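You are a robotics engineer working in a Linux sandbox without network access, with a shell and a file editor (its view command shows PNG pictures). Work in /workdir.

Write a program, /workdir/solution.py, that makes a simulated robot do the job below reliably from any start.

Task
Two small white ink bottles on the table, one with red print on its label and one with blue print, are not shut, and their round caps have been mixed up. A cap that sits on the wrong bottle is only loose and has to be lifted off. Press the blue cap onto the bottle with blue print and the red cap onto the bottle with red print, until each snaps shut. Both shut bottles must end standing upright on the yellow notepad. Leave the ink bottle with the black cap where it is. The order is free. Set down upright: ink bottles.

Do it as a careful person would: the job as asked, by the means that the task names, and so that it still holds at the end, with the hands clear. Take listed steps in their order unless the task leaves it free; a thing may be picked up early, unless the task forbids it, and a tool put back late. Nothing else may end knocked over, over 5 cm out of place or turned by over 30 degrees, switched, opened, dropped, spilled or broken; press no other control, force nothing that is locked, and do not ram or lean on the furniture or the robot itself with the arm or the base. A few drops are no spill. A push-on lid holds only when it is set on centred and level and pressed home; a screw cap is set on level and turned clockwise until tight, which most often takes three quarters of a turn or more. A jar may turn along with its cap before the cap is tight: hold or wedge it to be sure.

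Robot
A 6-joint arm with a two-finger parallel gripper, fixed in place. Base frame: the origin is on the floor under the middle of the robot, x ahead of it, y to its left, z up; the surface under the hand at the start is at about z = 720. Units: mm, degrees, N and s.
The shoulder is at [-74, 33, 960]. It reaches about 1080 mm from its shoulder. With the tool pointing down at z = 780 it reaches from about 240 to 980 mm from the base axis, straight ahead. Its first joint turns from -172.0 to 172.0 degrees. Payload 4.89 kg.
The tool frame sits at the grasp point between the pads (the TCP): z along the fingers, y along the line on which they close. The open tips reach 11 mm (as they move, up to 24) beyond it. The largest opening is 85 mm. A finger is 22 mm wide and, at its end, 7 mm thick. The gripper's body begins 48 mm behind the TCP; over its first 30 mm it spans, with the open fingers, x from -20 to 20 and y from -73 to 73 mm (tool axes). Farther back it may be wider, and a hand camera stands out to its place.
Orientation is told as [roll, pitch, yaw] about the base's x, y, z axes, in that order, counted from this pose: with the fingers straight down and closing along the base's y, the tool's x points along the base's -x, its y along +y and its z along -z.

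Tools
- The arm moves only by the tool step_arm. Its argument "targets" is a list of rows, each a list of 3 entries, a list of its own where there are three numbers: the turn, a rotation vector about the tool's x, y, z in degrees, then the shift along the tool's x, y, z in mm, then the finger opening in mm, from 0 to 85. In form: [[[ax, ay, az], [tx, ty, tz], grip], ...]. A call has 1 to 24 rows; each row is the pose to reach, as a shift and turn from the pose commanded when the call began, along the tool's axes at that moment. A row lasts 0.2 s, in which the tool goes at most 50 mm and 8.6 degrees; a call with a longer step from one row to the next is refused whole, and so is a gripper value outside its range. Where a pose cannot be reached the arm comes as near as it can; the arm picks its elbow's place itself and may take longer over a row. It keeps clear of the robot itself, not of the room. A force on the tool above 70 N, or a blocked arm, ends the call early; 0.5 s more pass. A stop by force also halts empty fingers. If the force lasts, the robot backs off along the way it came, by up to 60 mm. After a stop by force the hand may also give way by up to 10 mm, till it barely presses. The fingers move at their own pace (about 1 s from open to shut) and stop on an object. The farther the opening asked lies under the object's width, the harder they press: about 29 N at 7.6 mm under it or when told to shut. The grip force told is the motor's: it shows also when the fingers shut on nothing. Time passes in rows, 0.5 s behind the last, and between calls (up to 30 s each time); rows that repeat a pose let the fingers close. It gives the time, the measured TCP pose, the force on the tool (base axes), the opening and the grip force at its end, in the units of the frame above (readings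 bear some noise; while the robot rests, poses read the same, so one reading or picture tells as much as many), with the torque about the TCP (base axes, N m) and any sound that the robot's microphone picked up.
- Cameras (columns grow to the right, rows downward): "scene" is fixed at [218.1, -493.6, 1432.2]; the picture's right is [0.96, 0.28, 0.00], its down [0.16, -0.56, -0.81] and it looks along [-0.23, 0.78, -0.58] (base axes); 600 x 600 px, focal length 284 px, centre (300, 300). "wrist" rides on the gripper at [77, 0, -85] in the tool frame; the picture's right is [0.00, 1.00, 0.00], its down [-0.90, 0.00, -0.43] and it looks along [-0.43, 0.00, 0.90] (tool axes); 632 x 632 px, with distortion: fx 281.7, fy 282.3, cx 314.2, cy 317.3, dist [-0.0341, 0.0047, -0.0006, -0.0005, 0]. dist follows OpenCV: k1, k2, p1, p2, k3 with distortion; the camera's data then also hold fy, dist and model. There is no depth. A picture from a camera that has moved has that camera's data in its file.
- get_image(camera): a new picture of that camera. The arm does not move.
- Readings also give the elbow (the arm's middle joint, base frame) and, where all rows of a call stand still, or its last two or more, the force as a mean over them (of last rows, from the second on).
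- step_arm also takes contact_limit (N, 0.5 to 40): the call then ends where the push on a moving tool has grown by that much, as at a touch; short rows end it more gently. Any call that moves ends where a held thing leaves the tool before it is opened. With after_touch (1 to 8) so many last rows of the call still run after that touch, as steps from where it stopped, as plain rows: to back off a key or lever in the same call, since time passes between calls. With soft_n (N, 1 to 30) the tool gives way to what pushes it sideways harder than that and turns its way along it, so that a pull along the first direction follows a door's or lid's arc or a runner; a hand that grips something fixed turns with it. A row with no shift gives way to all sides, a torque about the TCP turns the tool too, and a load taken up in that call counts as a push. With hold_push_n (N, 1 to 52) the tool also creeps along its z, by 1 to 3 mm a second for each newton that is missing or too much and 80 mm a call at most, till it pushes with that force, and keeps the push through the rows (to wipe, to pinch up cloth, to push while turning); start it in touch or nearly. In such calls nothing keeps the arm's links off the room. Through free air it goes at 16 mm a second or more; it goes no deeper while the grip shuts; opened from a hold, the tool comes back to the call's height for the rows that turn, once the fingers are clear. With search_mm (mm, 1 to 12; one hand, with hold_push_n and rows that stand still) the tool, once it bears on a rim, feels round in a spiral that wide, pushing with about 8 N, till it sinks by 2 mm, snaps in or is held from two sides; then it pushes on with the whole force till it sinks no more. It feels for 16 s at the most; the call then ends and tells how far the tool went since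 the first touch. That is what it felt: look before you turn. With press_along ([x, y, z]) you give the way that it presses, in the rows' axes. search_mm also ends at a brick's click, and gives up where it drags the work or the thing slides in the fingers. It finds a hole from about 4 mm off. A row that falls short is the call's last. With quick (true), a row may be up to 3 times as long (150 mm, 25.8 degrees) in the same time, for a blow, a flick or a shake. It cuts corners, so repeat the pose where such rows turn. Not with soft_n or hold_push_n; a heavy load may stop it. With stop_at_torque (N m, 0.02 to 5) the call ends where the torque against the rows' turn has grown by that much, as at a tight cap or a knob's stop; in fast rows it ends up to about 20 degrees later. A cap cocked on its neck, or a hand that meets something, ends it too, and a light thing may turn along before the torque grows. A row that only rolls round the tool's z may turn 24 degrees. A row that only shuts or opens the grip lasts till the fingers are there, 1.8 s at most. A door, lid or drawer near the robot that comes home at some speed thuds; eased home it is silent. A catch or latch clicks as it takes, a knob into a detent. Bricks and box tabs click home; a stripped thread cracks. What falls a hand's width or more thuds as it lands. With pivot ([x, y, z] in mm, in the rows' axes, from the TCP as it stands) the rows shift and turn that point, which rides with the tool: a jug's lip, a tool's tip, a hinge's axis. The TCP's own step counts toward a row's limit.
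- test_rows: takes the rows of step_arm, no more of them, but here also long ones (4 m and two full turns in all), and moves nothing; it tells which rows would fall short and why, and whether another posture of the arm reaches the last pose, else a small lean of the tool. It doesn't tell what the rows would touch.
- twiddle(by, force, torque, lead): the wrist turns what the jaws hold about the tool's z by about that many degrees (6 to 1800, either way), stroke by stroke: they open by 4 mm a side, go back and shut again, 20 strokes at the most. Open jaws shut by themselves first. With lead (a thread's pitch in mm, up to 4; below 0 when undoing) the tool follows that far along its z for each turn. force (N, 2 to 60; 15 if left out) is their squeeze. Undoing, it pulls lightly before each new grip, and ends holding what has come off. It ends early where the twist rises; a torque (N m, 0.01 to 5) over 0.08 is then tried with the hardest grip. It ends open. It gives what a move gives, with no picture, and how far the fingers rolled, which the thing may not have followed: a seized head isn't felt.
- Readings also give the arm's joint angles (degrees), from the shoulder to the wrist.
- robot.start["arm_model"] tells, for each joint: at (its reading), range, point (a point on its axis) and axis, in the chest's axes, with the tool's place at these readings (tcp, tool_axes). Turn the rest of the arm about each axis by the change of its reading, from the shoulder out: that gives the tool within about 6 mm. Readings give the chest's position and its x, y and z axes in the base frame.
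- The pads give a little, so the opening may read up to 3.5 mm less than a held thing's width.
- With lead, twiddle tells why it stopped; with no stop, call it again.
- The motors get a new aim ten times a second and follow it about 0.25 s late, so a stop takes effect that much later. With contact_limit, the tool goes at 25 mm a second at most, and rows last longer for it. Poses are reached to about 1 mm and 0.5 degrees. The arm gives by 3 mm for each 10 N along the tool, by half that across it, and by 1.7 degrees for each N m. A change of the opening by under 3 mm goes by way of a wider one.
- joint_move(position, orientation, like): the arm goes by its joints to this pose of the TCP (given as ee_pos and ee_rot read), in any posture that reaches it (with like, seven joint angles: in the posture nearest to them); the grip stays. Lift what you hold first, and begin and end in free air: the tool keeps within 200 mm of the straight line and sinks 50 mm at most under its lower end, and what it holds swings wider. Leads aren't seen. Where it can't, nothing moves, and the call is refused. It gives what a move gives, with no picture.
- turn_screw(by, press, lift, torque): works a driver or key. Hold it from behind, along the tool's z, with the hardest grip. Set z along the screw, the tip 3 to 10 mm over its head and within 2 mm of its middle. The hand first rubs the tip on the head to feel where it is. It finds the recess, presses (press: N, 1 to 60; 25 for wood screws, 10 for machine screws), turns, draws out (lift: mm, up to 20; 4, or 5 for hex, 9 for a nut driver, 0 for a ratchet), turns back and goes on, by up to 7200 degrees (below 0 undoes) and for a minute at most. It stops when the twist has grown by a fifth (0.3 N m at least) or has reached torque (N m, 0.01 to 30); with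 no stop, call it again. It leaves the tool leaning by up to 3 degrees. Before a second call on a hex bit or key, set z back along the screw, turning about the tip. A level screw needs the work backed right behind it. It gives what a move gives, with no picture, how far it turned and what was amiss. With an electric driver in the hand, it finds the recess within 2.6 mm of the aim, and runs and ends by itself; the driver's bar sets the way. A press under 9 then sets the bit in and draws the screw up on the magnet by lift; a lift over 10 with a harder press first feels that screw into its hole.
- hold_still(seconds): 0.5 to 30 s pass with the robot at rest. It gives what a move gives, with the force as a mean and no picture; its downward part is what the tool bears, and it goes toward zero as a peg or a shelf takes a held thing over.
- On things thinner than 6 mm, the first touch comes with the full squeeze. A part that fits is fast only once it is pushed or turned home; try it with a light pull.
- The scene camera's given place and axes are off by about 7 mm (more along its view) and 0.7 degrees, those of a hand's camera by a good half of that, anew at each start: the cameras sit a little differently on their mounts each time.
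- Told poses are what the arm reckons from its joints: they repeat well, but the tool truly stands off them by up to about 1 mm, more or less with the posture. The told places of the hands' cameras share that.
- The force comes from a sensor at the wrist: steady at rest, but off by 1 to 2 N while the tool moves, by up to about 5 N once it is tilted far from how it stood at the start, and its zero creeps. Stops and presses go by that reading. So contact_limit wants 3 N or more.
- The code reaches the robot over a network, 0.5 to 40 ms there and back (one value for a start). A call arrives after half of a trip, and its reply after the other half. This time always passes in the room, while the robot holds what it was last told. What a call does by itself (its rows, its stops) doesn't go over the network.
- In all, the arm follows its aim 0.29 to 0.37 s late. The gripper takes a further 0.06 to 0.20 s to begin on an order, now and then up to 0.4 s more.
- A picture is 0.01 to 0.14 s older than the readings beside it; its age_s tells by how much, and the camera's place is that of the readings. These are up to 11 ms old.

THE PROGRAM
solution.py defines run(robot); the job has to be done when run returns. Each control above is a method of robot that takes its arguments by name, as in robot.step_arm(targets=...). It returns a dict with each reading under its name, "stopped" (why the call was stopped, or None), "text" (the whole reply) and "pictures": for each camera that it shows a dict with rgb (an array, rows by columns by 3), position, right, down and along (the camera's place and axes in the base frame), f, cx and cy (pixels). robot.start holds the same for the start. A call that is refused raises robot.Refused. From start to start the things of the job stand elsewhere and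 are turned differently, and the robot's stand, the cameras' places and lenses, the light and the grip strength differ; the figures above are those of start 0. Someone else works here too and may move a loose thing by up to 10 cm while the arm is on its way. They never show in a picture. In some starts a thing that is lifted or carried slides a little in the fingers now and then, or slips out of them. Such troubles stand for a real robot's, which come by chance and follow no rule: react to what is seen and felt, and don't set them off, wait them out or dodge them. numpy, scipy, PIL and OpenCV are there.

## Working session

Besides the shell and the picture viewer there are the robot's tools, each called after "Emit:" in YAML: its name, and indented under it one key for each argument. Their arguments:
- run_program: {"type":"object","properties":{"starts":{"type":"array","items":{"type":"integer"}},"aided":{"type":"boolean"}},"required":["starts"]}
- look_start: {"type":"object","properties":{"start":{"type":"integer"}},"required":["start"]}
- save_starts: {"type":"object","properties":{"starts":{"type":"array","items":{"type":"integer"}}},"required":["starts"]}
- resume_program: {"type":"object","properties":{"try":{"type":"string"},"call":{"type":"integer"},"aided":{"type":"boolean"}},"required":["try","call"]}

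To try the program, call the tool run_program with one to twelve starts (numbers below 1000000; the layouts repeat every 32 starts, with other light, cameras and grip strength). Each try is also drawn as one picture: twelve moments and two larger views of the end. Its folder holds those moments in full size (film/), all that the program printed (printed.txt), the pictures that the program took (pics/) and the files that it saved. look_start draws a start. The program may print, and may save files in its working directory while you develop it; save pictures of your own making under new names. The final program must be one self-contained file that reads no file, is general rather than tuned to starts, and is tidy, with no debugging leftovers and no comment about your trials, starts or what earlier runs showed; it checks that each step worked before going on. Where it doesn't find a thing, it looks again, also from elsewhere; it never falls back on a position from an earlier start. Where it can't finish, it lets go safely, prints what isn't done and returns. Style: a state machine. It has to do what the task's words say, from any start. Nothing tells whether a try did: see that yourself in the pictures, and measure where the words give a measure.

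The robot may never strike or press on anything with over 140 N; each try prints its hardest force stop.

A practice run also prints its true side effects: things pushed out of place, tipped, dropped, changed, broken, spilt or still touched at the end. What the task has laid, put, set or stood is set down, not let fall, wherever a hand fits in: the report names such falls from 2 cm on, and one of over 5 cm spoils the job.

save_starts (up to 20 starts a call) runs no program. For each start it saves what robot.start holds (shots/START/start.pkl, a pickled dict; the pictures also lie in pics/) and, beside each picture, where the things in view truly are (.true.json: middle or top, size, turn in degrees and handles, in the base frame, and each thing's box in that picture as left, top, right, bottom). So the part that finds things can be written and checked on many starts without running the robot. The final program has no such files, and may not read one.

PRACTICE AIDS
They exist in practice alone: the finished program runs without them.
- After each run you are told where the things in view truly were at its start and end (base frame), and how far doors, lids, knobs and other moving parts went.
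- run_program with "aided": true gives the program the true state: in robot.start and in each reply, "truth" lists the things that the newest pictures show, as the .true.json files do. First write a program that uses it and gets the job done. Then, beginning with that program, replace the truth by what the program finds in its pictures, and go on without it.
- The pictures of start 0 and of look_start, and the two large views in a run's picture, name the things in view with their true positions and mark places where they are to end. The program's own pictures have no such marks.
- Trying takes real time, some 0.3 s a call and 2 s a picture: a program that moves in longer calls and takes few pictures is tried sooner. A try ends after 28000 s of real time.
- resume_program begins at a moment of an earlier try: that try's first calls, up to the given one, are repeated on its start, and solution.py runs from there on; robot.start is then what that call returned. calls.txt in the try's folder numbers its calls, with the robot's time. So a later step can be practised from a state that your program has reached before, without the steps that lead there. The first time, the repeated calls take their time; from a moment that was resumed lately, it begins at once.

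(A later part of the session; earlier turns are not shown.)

View /tmp/scene0.png

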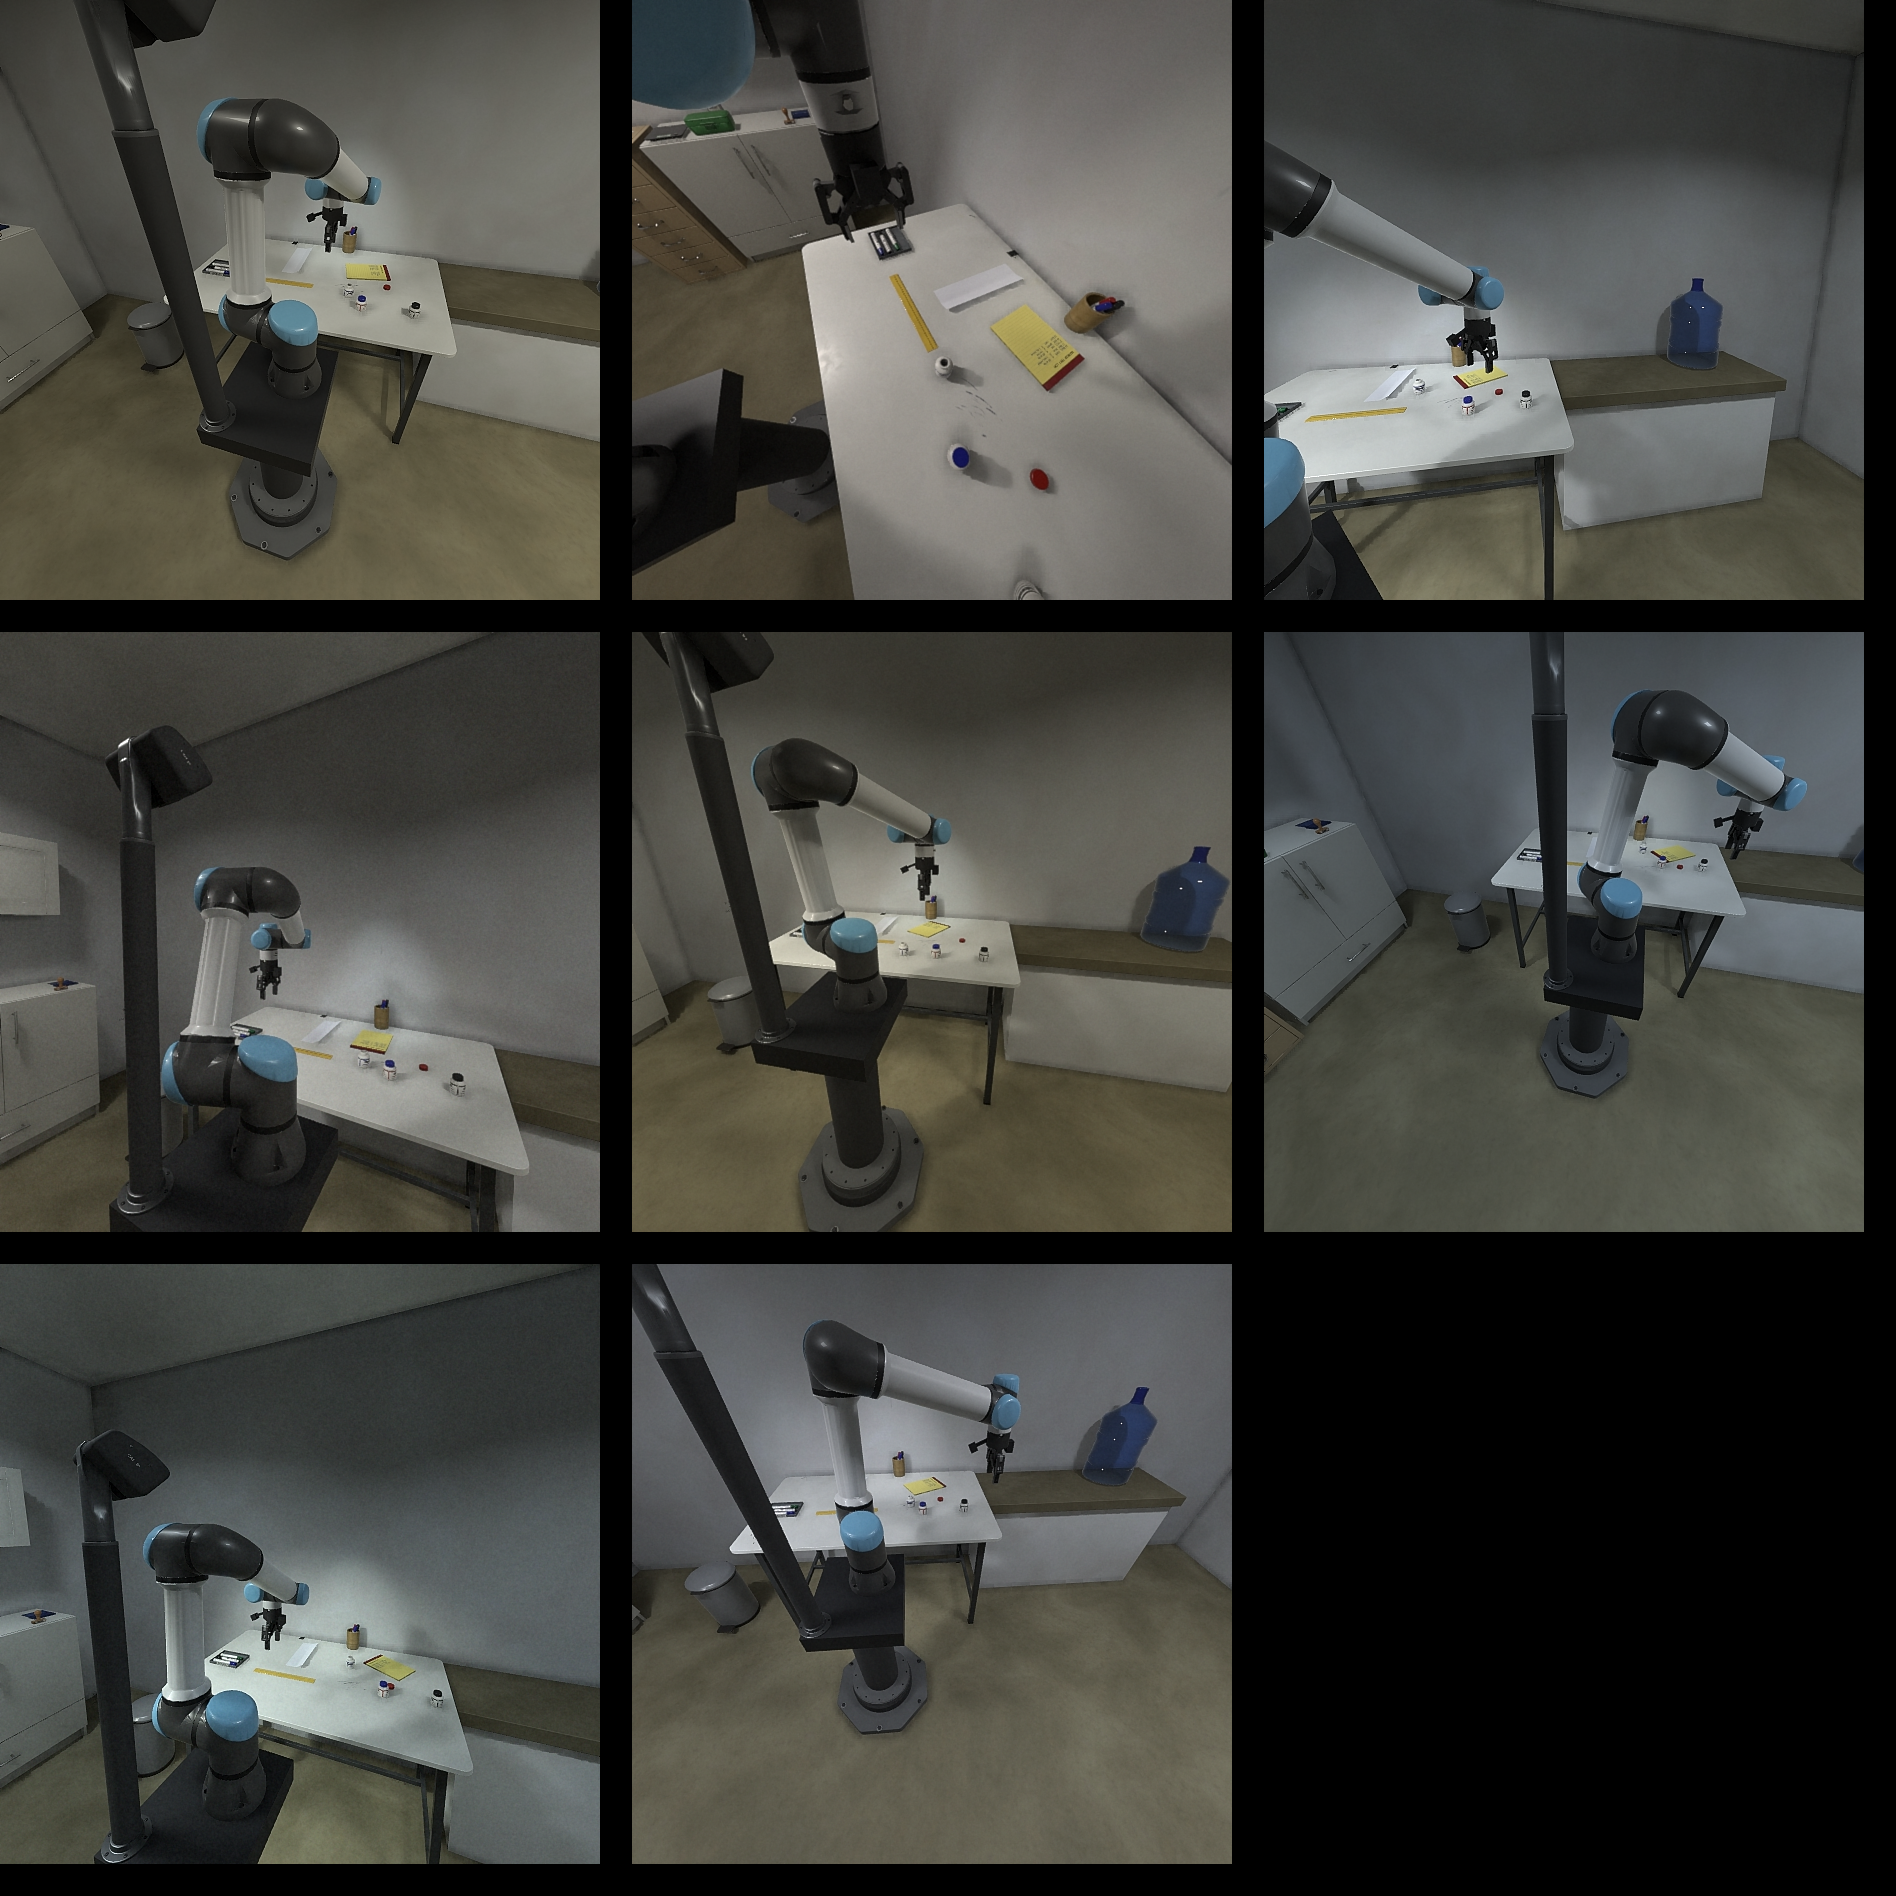

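```bash
cd /workdir; mkdir -p dev; cat > dev/lib.py <<'E'
import numpy as np, cv2, pickle
from scipy.spatial.transform import Rotation as Rot
R0 = np.diag([-1.0, 1.0, -1.0])
def rot_of(rpy): return Rot.from_euler('xyz', rpy, degrees=True).as_matrix() @ R0
def aim(yaw, tilt=0.0): return rot_of([0, -tilt, yaw])
class Arm:
    def __init__(s, robot):
        s.r = robot; s.last = robot.start; s.grip = 85.0; s.log=[]
    @property
    def p(s): return np.array(s.last['ee_pos'])
    @property
    def R(s): return rot_of(s.last['ee_rot'])
    def show(s, tag=''):
        l=s.last
        print(tag, '|', l['text'].replace('\n',' ; ')[:700].split('; joint angles')[0], '| stopped', l['stopped'], list(l.get('pictures',{})))
    def move(s, p, R=None, grip=None, step=40., hold=0, **kw):
        if grip is not None: s.grip = grip
        R = s.R if R is None else R
        while True:
            d = s.R.T @ (np.array(p,float) - s.p); a = Rot.from_matrix(s.R.T @ R).as_rotvec(degrees=True)
            n = max(1, int(np.ceil(max(np.linalg.norm(d)/step, np.linalg.norm(a)/8))))
            m = min(n, 24-hold)
            rows = [[(a*k/n).tolist(), (d*k/n).tolist(), s.grip] for k in range(1, m+1)]
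            rows += [rows[-1]]*hold
            s.last = s.r.step_arm(targets=rows, **kw)
            if m == n or s.last['stopped']: return s.last
    def fingers(s, g, n=1):
        s.grip=g
        s.last = s.r.step_arm(targets=[[[0,0,0],[0,0,0],g]]*n)
    def pic(s, tag):
        r = s.r.get_image(camera='wrist')
        s.log.append((tag, r, dict((k,v) for k,v in s.last.items() if k!='pictures')))
        return r
    def save(s): pickle.dump(s.log, open('log.pkl','wb'))
E
cat dev/lib.py > solution.py; cat >> solution.py <<'E'
import time
def run(robot):
    a = Arm(robot)
    print(robot.start['truth'])
    B = np.array([137,565,776.]); C=np.array([200,480,778.]); D=np.array([300,670,733.])
    t=time.time()
    a.move(B+[0,0,150], aim(80)); a.show('m1'); print(time.time()-t); print(a.last['text']); print(a.last.keys())
    r=a.pic('B150'); print(r.keys(), r['text'], time.time()-t)
    a.move(B+[0,0,80], aim(80)); a.show('m2'); a.pic('B80')
    a.move(B+[0,0,40], aim(80)); a.show('m2'); a.pic('B40')
    a.move(B+[0,0,40], aim(170)); a.show('m2'); a.pic('B40b')
    a.move(B+[0,0,40], aim(-10)); a.show('m2'); a.pic('B40c')
    a.move(B+[0,0,40], aim(80,25)); a.show('m2'); a.pic('B40t')
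    a.move(C+[0,0,80], aim(70)); a.show('m2'); a.pic('C80')
    a.move(C+[0,0,40], aim(70)); a.show('m2'); a.pic('C40')
    a.move(C+[0,0,40], aim(70,25)); a.show('m2'); a.pic('C40t')
    a.move(D+[0,0,100], aim(70)); a.show('m2'); a.pic('D100')
    a.move(D+[0,0,40], aim(70)); a.show('m2'); a.pic('D40')
    # finger length against opening, on bare table
    E=np.array([350,570,720.])
    a.move(E+[0,0,60], aim(70))
    for g in (85,60,44,32,0):
        a.fingers(g); a.show('g'); a.pic('g%d'%g)
        a.move(E+[0,0,30]); 
        a.move(E+[0,0,5], step=2, contact_limit=4); a.show('touch %d'%g); print(a.last['text'])
        a.move(E+[0,0,60]); a.show('up')
    a.save()
E
```

```text
(no output)
```

Emit:
run_program:
  starts: [0]
  aided: true

```text
start 0: the program ran to its end; ended at 50 s after 48 calls; force stops 0; side effects: none; picture: runs/002_start0/film.png
truly, at the start (base frame, mm): ink refill pot middle [137.0, 565.0, 748.0], turned -46.0 degrees; ink refill pot middle [200.0, 480.0, 748.0], turned 0.0 degrees; test log pad middle [198.0, 796.0, 724.0], turned -79.0 degrees; refill pot cap middle [200.0, 480.0, 772.0], turned 0.0 degrees; ruler middle [-190.0, 588.0, 721.0], turned 2.0 degrees; refill pot cap middle [300.0, 670.0, 727.0], turned 0.0 degrees; refill pot cap middle [410.0, 490.0, 772.0], turned 0.0 degrees; ink refill pot middle [410.0, 490.0, 748.0], turned 0.0 degrees
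truly, at the end (base frame, mm): ink refill pot middle [137.0, 565.0, 748.0], turned -46.0 degrees; ink refill pot middle [200.0, 480.0, 748.0], turned 0.0 degrees; test log pad middle [198.0, 796.0, 724.0], turned -79.0 degrees; refill pot cap middle [410.0, 490.0, 772.0], turned 0.0 degrees; ink refill pot middle [410.0, 490.0, 748.0], turned 0.0 degrees; refill pot cap middle [300.0, 670.0, 727.0], turned 0.0 degrees; refill pot cap middle [200.0, 480.0, 772.0], turned 0.0 degrees
: [-0.02, 0.03, -0.01] ; grip_width: 32.5 ; finger_force: 0.1  | stopped None []
touch 32 | time_s: 43.8 ; ee_pos: [349.7, 570.6, 743.5] ; ee_rot: [0.0, -0.2, 70.2] ; ft_force: [0.6, 0.1, 0.6] ; torque: [0.02, 0.1, -0.01] ; grip_width: 32.5 ; finger_force: 0.3  | stopped stopped in row 6: the force on the tool changed by as much as was asked; the commanded pose now lies on the row's line, as far along as the tool got []
time_s: 43.8
ee_pos: [349.7, 570.6, 743.5]
ee_rot: [0.0, -0.2, 70.2]
ft_force: [0.6, 0.1, 0.6]
torque: [0.02, 0.1, -0.01]
grip_width: 32.5
finger_force: 0.3
joint angles: [51.0, 40.0, 0.0, 100.0, 140.2, 90.0, -19.2]
elbow: [227.2, 217.2, 1286.0]
joints allow a turn about the tool's z of: [190.0, -150.0]
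chest position: [-0.1, -0.1, 960.1]
chest axes: [[1.0, 0.0, 0.0], [0.0, 1.0, 0.0], [0.0, 0.0, 1.0]]
stopped in row 6: the force on the tool changed by as much as was asked; the commanded pose now lies on the row's line, as far along as the tool got
up | time_s: 44.7 ; ee_pos: [350.0, 569.5, 779.7] ; ee_rot: [-0.1, -0.3, 70.2] ; ft_force: [-0.1, -0.4, -0.2] ; torque: [0.07, 0.01, -0.01] ; grip_width: 32.5 ; finger_force: 0.1  | stopped None []
g | time_s: 46.2 ; ee_pos: [350.0, 569.5, 779.7] ; ee_rot: [-0.1, -0.3, 70.2] ; ft_force: [-0.1, -0.5, -0.6] ; mean force: [-0.15, -0.47, -0.38] ; torque: [0.07, 0.01, 0.0] ; grip_width: 0.0 ; finger_force: 20.7  | stopped None []
touch 0 | time_s: 48.8 ; ee_pos: [349.6, 569.9, 744.0] ; ee_rot: [-0.1, -0.2, 70.2] ; ft_force: [0.2, 0.2, 1.0] ; torque: [0.03, 0.0, 0.0] ; grip_width: 0.0 ; finger_force: 20.8  | stopped stopped in row 6: the force on the tool changed by as much as was asked; the commanded pose now lies on the row's line, as far along as the tool got []
time_s: 48.8
ee_pos: [349.6, 569.9, 744.0]
ee_rot: [-0.1, -0.2, 70.2]
ft_force: [0.2, 0.2, 1.0]
torque: [0.03, 0.0, 0.0]
grip_width: 0.0
finger_force: 20.8
joint angles: [51.0, 39.9, 0.0, 100.2, 140.3, 90.0, -19.2]
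elbow: [226.0, 216.0, 1285.8]
joints allow a turn about the tool's z of: [190.0, -150.0]
chest position: [-0.1, -0.1, 960.1]
chest axes: [[1.0, 0.0, 0.0], [0.0, 1.0, 0.0], [0.0, 0.0, 1.0]]
stopped in row 6: the force on the tool changed by as much as was asked; the commanded pose now lies on the row's line, as far along as the tool got
up | time_s: 49.7 ; ee_pos: [350.7, 570.4, 779.3] ; ee_rot: [-0.1, -0.3, 70.2] ; ft_force: [-0.3, -0.1, -0.2] ; torque: [0.03, -0.03, -0.01] ; grip_width: 0.0 ; finger_force: 21.7  | stopped None []
```

```bash
cd /workdir; ls runs/002_start0 runs/002_start0/pics; cut -c1-420 runs/002_start0/printed.txt | head -120; cat runs/002_start0/calls.txt | head -20
```

```text
runs/002_start0:
calls.txt
film
film.png
log.pkl
pics
printed.txt
solution.py

runs/002_start0/pics:
000_scene.json
000_scene.png
000_wrist.json
000_wrist.png
002_wrist.json
002_wrist.png
004_wrist.json
004_wrist.png
006_wrist.json
006_wrist.png
009_wrist.json
009_wrist.png
011_wrist.json
011_wrist.png
014_wrist.json
014_wrist.png
016_wrist.json
016_wrist.png
018_wrist.json
018_wrist.png
020_wrist.json
020_wrist.png
023_wrist.json
023_wrist.png
025_wrist.json
025_wrist.png
028_wrist.json
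028_wrist.png
034_wrist.json
034_wrist.png
040_wrist.json
040_wrist.png
046_wrist.json
046_wrist.png
052_wrist.json
052_wrist.png
[{'name': 'ink refill pot', 'centre': [137.0, 565.0, 748.0], 'size': [44.0, 44.0, 56.0], 'yaw': -46.0, 'tilt': 0, 'foot_top_z': [720.0, 776.0]}, {'name': 'ink refill pot', 'centre': [200.0, 480.0, 748.0], 'size': [44.0, 44.0, 56.0], 'yaw': 0.0, 'tilt': 0, 'foot_top_z': [720.0, 776.0]}, {'name': 'test log pad', 'centre': [198.0, 796.0, 724.0], 'size': [148.0, 210.0, 8.0], 'yaw': -79.0, 'tilt': 0, 'foot_top_z': [720.0,
m1 | time_s: 2.9 ; ee_pos: [136.5, 565.7, 925.8] ; ee_rot: [0.2, 0.2, 79.9] ; ft_force: [-0.4, -0.2, 0.1] ; torque: [0.02, -0.04, 0.0] ; grip_width: 85.1 ; finger_force: 0.0  | stopped None []
1.9143602848052979
time_s: 2.9
ee_pos: [136.5, 565.7, 925.8]
ee_rot: [0.2, 0.2, 79.9]
ft_force: [-0.4, -0.2, 0.1]
torque: [0.02, -0.04, 0.0]
grip_width: 85.1
finger_force: 0.0
joint angles: [68.7, 16.2, 0.0, 104.5, 120.5, 89.9, -11.3]
elbow: [97.2, 112.8, 1367.9]
joints allow a turn about the tool's z of: [180.0, -160.0]
chest position: [-0.1, -0.1, 960.1]
chest axes: [[1.0, 0.0, 0.0], [0.0, 1.0, 0.0], [0.0, 0.0, 1.0]]
dict_keys(['stopped', 'text', 'time_s', 'ee_pos', 'ee_rot', 'ft_force', 'torque', 'grip_width', 'finger_force', 'joint angles', 'elbow', "joints allow a turn about the tool's z of", 'chest position', 'chest axes', 'truth', 'pictures'])
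dict_keys(['stopped', 'text', 'taken', 'truth', 'pictures']) taken 3.169769525527954
m2 | time_s: 4.0 ; ee_pos: [137.7, 564.7, 855.9] ; ee_rot: [-0.3, -0.1, 79.9] ; ft_force: [0.0, -0.1, 0.4] ; torque: [0.02, 0.01, 0.02] ; grip_width: 85.1 ; finger_force: 0.0  | stopped None []
m2 | time_s: 4.9 ; ee_pos: [136.7, 565.0, 816.1] ; ee_rot: [0.1, 0.1, 80.4] ; ft_force: [0.1, 0.1, 0.1] ; torque: [-0.01, 0.03, 0.02] ; grip_width: 85.1 ; finger_force: 0.0  | stopped None []
m2 | time_s: 8.0 ; ee_pos: [136.5, 564.7, 815.9] ; ee_rot: [-0.1, -0.1, 170.1] ; ft_force: [-0.2, -0.1, 0.4] ; torque: [0.02, -0.02, 0.0] ; grip_width: 85.1 ; finger_force: 0.1  | stopped None []
m2 | time_s: 10.7 ; ee_pos: [136.0, 565.6, 816.2] ; ee_rot: [0.1, 0.1, -115.9] ; ft_force: [0.1, 0.1, 0.0] ; torque: [-0.01, 0.02, 0.0] ; grip_width: 85.1 ; finger_force: 0.1  | stopped None []
m2 | time_s: 15.6 ; ee_pos: [137.1, 565.1, 816.0] ; ee_rot: [0.1, -25.0, 80.0] ; ft_force: [1.2, 1.2, -0.6] ; torque: [-0.08, 0.17, 0.09] ; grip_width: 85.1 ; finger_force: 0.0  | stopped None []
m2 | time_s: 17.1 ; ee_pos: [200.2, 479.7, 858.6] ; ee_rot: [0.1, -0.2, 70.0] ; ft_force: [0.0, -0.4, 0.4] ; torque: [0.06, 0.01, -0.01] ; grip_width: 85.1 ; finger_force: 0.0  | stopped None []
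m2 | time_s: 18.2 ; ee_pos: [200.2, 480.2, 817.4] ; ee_rot: [0.0, 0.0, 70.0] ; ft_force: [0.1, -0.1, 0.4] ; torque: [0.01, 0.01, 0.02] ; grip_width: 85.1 ; finger_force: 0.0  | stopped None []
m2 | time_s: 19.7 ; ee_pos: [199.9, 479.5, 818.0] ; ee_rot: [-0.3, -24.6, 69.9] ; ft_force: [1.4, 0.6, -0.1] ; torque: [-0.02, 0.18, 0.06] ; grip_width: 85.1 ; finger_force: 0.0  | stopped None []
m2 | time_s: 21.7 ; ee_pos: [298.7, 670.9, 834.0] ; ee_rot: [0.1, -0.3, 70.1] ; ft_force: [0.2, -0.3, -0.3] ; torque: [0.03, 0.03, 0.0] ; grip_width: 85.1 ; finger_force: 0.1  | stopped None []
m2 | time_s: 22.8 ; ee_pos: [300.5, 669.3, 773.4] ; ee_rot: [-0.1, 0.2, 70.1] ; ft_force: [-0.2, -0.3, 0.1] ; torque: [0.04, -0.01, 0.02] ; grip_width: 85.1 ; finger_force: 0.2  | stopped None []
g | time_s: 24.9 ; ee_pos: [349.6, 570.5, 779.1] ; ee_rot: [0.0, -0.1, 70.2] ; ft_force: [-0.1, 0.4, 0.2] ; mean force: [-0.18, 0.13, 0.08] ; torque: [-0.05, 0.01, 0.0] ; grip_width: 85.1 ; finger_force: 0.1  | stopped None []
touch 85 | time_s: 28.8 ; ee_pos: [349.7, 570.7, 730.7] ; ee_rot: [0.0, 0.0, 70.2] ; ft_force: [0.4, 0.1, 0.8] ; torque: [0.01, 0.07, 0.0] ; grip_width: 85.1 ; finger_force: 0.4  | stopped stopped in row 12: the force on the tool changed by as much as was asked; the commanded pose now lies on the row's line, as far along as the tool got []
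time_s: 28.8
ee_pos: [349.7, 570.7, 730.7]
ee_rot: [0.0, 0.0, 70.2]
ft_force: [0.4, 0.1, 0.8]
torque: [0.01, 0.07, 0.0]
grip_width: 85.1
finger_force: 0.4
joint angles: [51.0, 41.4, 0.0, 100.0, 141.4, 90.0, -19.2]
elbow: [231.1, 222.9, 1279.0]
joints allow a turn about the tool's z of: [190.0, -150.0]
chest position: [-0.1, -0.1, 960.1]
chest axes: [[1.0, 0.0, 0.0], [0.0, 1.0, 0.0], [0.0, 0.0, 1.0]]
stopped in row 12: the force on the tool changed by as much as was asked; the commanded pose now lies on the row's line, as far along as the tool got
up | time_s: 29.9 ; ee_pos: [350.6, 570.0, 780.2] ; ee_rot: [0.0, -0.1, 70.2] ; ft_force: [0.0, -0.2, -0.3] ; torque: [0.02, 0.02, -0.01] ; grip_width: 85.1 ; finger_force: 0.0  | stopped None []
g | time_s: 31.2 ; ee_pos: [350.6, 570.0, 780.3] ; ee_rot: [0.0, -0.1, 70.2] ; ft_force: [0.1, 0.0, -0.4] ; mean force: [0.06, -0.02, -0.36] ; torque: [0.01, 0.04, 0.0] ; grip_width: 60.4 ; finger_force: 0.0  | stopped None []
touch 60 | time_s: 34.2 ; ee_pos: [349.7, 569.6, 738.9] ; ee_rot: [0.0, -0.1, 70.2] ; ft_force: [0.3, -0.4, 0.6] ; torque: [0.08, 0.05, 0.01] ; grip_width: 60.4 ; finger_force: 0.0  | stopped stopped in row 8: the force on the tool changed by as much as was asked; the commanded pose now lies on the row's line, as far along as the tool got []
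time_s: 34.2
ee_pos: [349.7, 569.6, 738.9]
ee_rot: [0.0, -0.1, 70.2]
ft_force: [0.3, -0.4, 0.6]
torque: [0.08, 0.05, 0.01]
grip_width: 60.4
finger_force: 0.0
joint angles: [50.9, 40.4, 0.0, 100.2, 140.7, 90.0, -19.3]
elbow: [227.9, 218.1, 1284.0]
joints allow a turn about the tool's z of: [190.0, -150.0]
chest position: [-0.1, -0.1, 960.1]
chest axes: [[1.0, 0.0, 0.0], [0.0, 1.0, 0.0], [0.0, 0.0, 1.0]]
stopped in row 8: the force on the tool changed by as much as was asked; the commanded pose now lies on the row's line, as far along as the tool got
up | time_s: 35.2 ; ee_pos: [350.1, 570.4, 780.0] ; ee_rot: [-0.1, -0.2, 70.2] ; ft_force: [0.2, 0.2, 0.1] ; torque: [-0.03, 0.05, -0.01] ; grip_width: 60.4 ; finger_force: 0.0  | stopped None []
g | time_s: 36.5 ; ee_pos: [350.1, 570.4, 780.0] ; ee_rot: [-0.1, -0.2, 70.2] ; ft_force: [0.0, 0.0, -0.2] ; mean force: [0.12, 0.0, -0.19] ; torque: [-0.01, 0.02, -0.01] ; grip_width: 44.5 ; finger_force: 0.0  | stopped None []
touch 44 | time_s: 39.3 ; ee_pos: [350.0, 570.3, 741.9] ; ee_rot: [0.0, -0.1, 70.2] ; ft_force: [-0.1, -0.2, 0.4] ; torque: [0.04, 0.0, 0.01] ; grip_width: 44.5 ; finger_force: 0.0  | stopped stopped in row 7: the force on the tool changed by as much as was asked; the commanded pose now lies on the row's line, as far along as the tool got []
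time_s: 39.3
ee_pos: [350.0, 570.3, 741.9]
ee_rot: [0.0, -0.1, 70.2]
ft_force: [-0.1, -0.2, 0.4]
torque: [0.04, 0.0, 0.01]
grip_width: 44.5
finger_force: 0.0
joint angles: [50.9, 40.1, 0.0, 100.1, 140.3, 90.0, -19.2]
elbow: [227.0, 217.1, 1284.9]
joints allow a turn about the tool's z of: [190.0, -150.0]
chest position: [-0.1, -0.1, 960.1]
chest axes: [[1.0, 0.0, 0.0], [0.0, 1.0, 0.0], [0.0, 0.0, 1.0]]
stopped in row 7: the force on the tool changed by as much as was asked; the commanded pose now lies on the row's line, as far along as the tool got
up | time_s: 40.1 ; ee_pos: [350.2, 569.2, 779.6] ; ee_rot: [-0.1, -0.2, 70.2] ; ft_force: [0.2, -0.2, -0.4] ; torque: [0.03, 0.04, 0.0] ; grip_width: 44.5 ; finger_force: 0.0  | stopped None []
g | time_s: 41.2 ; ee_pos: [350.3, 569.2, 779.6] ; ee_rot: [-0.1, -0.2, 70.2] ; ft_force: [0.2, 0.1, -0.4] ; mean force: [0.18, 0.1, -0.5] ; torque: [-0.02, 0.03, -0.01] ; grip_width: 32.5 ; finger_force: 0.1  | stopped None []
touch 32 | time_s: 43.8 ; ee_pos: [349.7, 570.6, 743.5] ; ee_rot: [0.0, -0.2, 70.2] ; ft_force: [0.6, 0.1, 0.6] ; torque: [0.02, 0.1, -0.01] ; grip_width: 32.5 ; finger_force: 0.3  | stopped stopped in row 6: the force on the tool changed by as much as was asked; the commanded pose now lies on the row's line, as far along as the tool got []
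time_s: 43.8
ee_pos: [349.7, 570.6, 743.5]
ee_rot: [0.0, -0.2, 70.2]
ft_force: [0.6, 0.1, 0.6]
torque: [0.02, 0.1, -0.01]
grip_width: 32.5
finger_force: 0.3
joint angles: [51.0, 40.0, 0.0, 100.0, 140.2, 90.0, -19.2]
elbow: [227.2, 217.2, 1286.0]
joints allow a turn about the tool's z of: [190.0, -150.0]
chest position: [-0.1, -0.1, 960.1]
chest axes: [[1.0, 0.0, 0.0], [0.0, 1.0, 0.0], [0.0, 0.0, 1.0]]
stopped in row 6: the force on the tool changed by as much as was asked; the commanded pose now lies on the row's line, as far along as the tool got
up | time_s: 44.7 ; ee_pos: [350.0, 569.5, 779.7] ; ee_rot: [-0.1, -0.3, 70.2] ; ft_force: [-0.1, -0.4, -0.2] ; torque: [0.07, 0.01, -0.01] ; grip_width: 32.5 ; finger_force: 0.1  | stopped None []
g | time_s: 46.2 ; ee_pos: [350.0, 569.5, 779.7] ; ee_rot: [-0.1, -0.3, 70.2] ; ft_force: [-0.1, -0.5, -0.6] ; mean force: [-0.15, -0.47, -0.38] ; torque: [0.07, 0.01, 0.0] ; grip_width: 0.0 ; finger_force: 20.7  | stopped None []
touch 0 | time_s: 48.8 ; ee_pos: [349.6, 569.9, 744.0] ; ee_rot: [-0.1, -0.2, 70.2] ; ft_force: [0.2, 0.2, 1.0] ; torque: [0.03, 0.0, 0.0] ; grip_width: 0.0 ; finger_force: 20.8  | stopped stopped in row 6: the force on the tool changed by as much as was asked; the commanded pose now lies on the row's line, as far along as the tool got []
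time_s: 48.8
ee_pos: [349.6, 569.9, 744.0]
ee_rot: [-0.1, -0.2, 70.2]
ft_force: [0.2, 0.2, 1.0]
torque: [0.03, 0.0, 0.0]
grip_width: 0.0
finger_force: 20.8
joint angles: [51.0, 39.9, 0.0, 100.2, 140.3, 90.0, -19.2]
elbow: [226.0, 216.0, 1285.8]
joints allow a turn about the tool's z of: [190.0, -150.0]
chest position: [-0.1, -0.1, 960.1]
chest axes: [[1.0, 0.0, 0.0], [0.0, 1.0, 0.0], [0.0, 0.0, 1.0]]
stopped in row 6: the force on the tool changed by as much as was asked; the commanded pose now lies on the row's line, as far along as the tool got
up | time_s: 49.7 ; ee_pos: [350.7, 570.4, 779.3] ; ee_rot: [-0.1, -0.3, 70.2] ; ft_force: [-0.3, -0.1, -0.2] ; torque: [0.03, -0.03, -0.01] ; grip_width: 0.0 ; finger_force: 21.7  | stopped None []
1 2.9 s step_arm
2 2.9 s get_image
3 4.0 s step_arm
4 4.0 s get_image
5 4.9 s step_arm
6 4.9 s get_image
7 8.0 s step_arm
8 8.0 s get_image
9 10.7 s step_arm
10 10.7 s get_image
11 15.6 s step_arm
12 15.6 s get_image
13 17.1 s step_arm
14 17.1 s get_image
15 18.2 s step_arm
16 18.2 s get_image
17 19.7 s step_arm
18 19.7 s get_image
19 21.7 s step_arm
20 21.7 s get_image
```

```bash
cd /workdir; cat > dev/mont.py <<'E'
import sys,glob
from PIL import Image, ImageDraw
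def mont(files,out,cols=3,crop=None,scale=1):
    ims=[Image.open(f).convert('RGB') for f in files]
    if crop: ims=[i.crop(crop) for i in ims]
    ims=[i.resize((int(i.width*scale),int(i.height*scale)),Image.BICUBIC) for i in ims]
    w,h=ims[0].size
    W=Image.new('RGB',(w*cols,h*((len(ims)+cols-1)//cols)))
    for k,i in enumerate(ims):
        ImageDraw.Draw(i).text((3,3),files[k].split('/')[-1],fill=(255,255,0))
        W.paste(i,(w*(k%cols),h*(k//cols)))
    W.save(out)
if __name__=='__main__':
    mont(sys.argv[2:],sys.argv[1])
E
python3 dev/mont.py /tmp/a.png $(ls runs/002_start0/pics/*wrist.png | sed -n 2,10p);  python3 dev/mont.py /tmp/b.png $(ls runs/002_start0/pics/*wrist.png | sed -n 11,17p)
```

```text
(no output)
```

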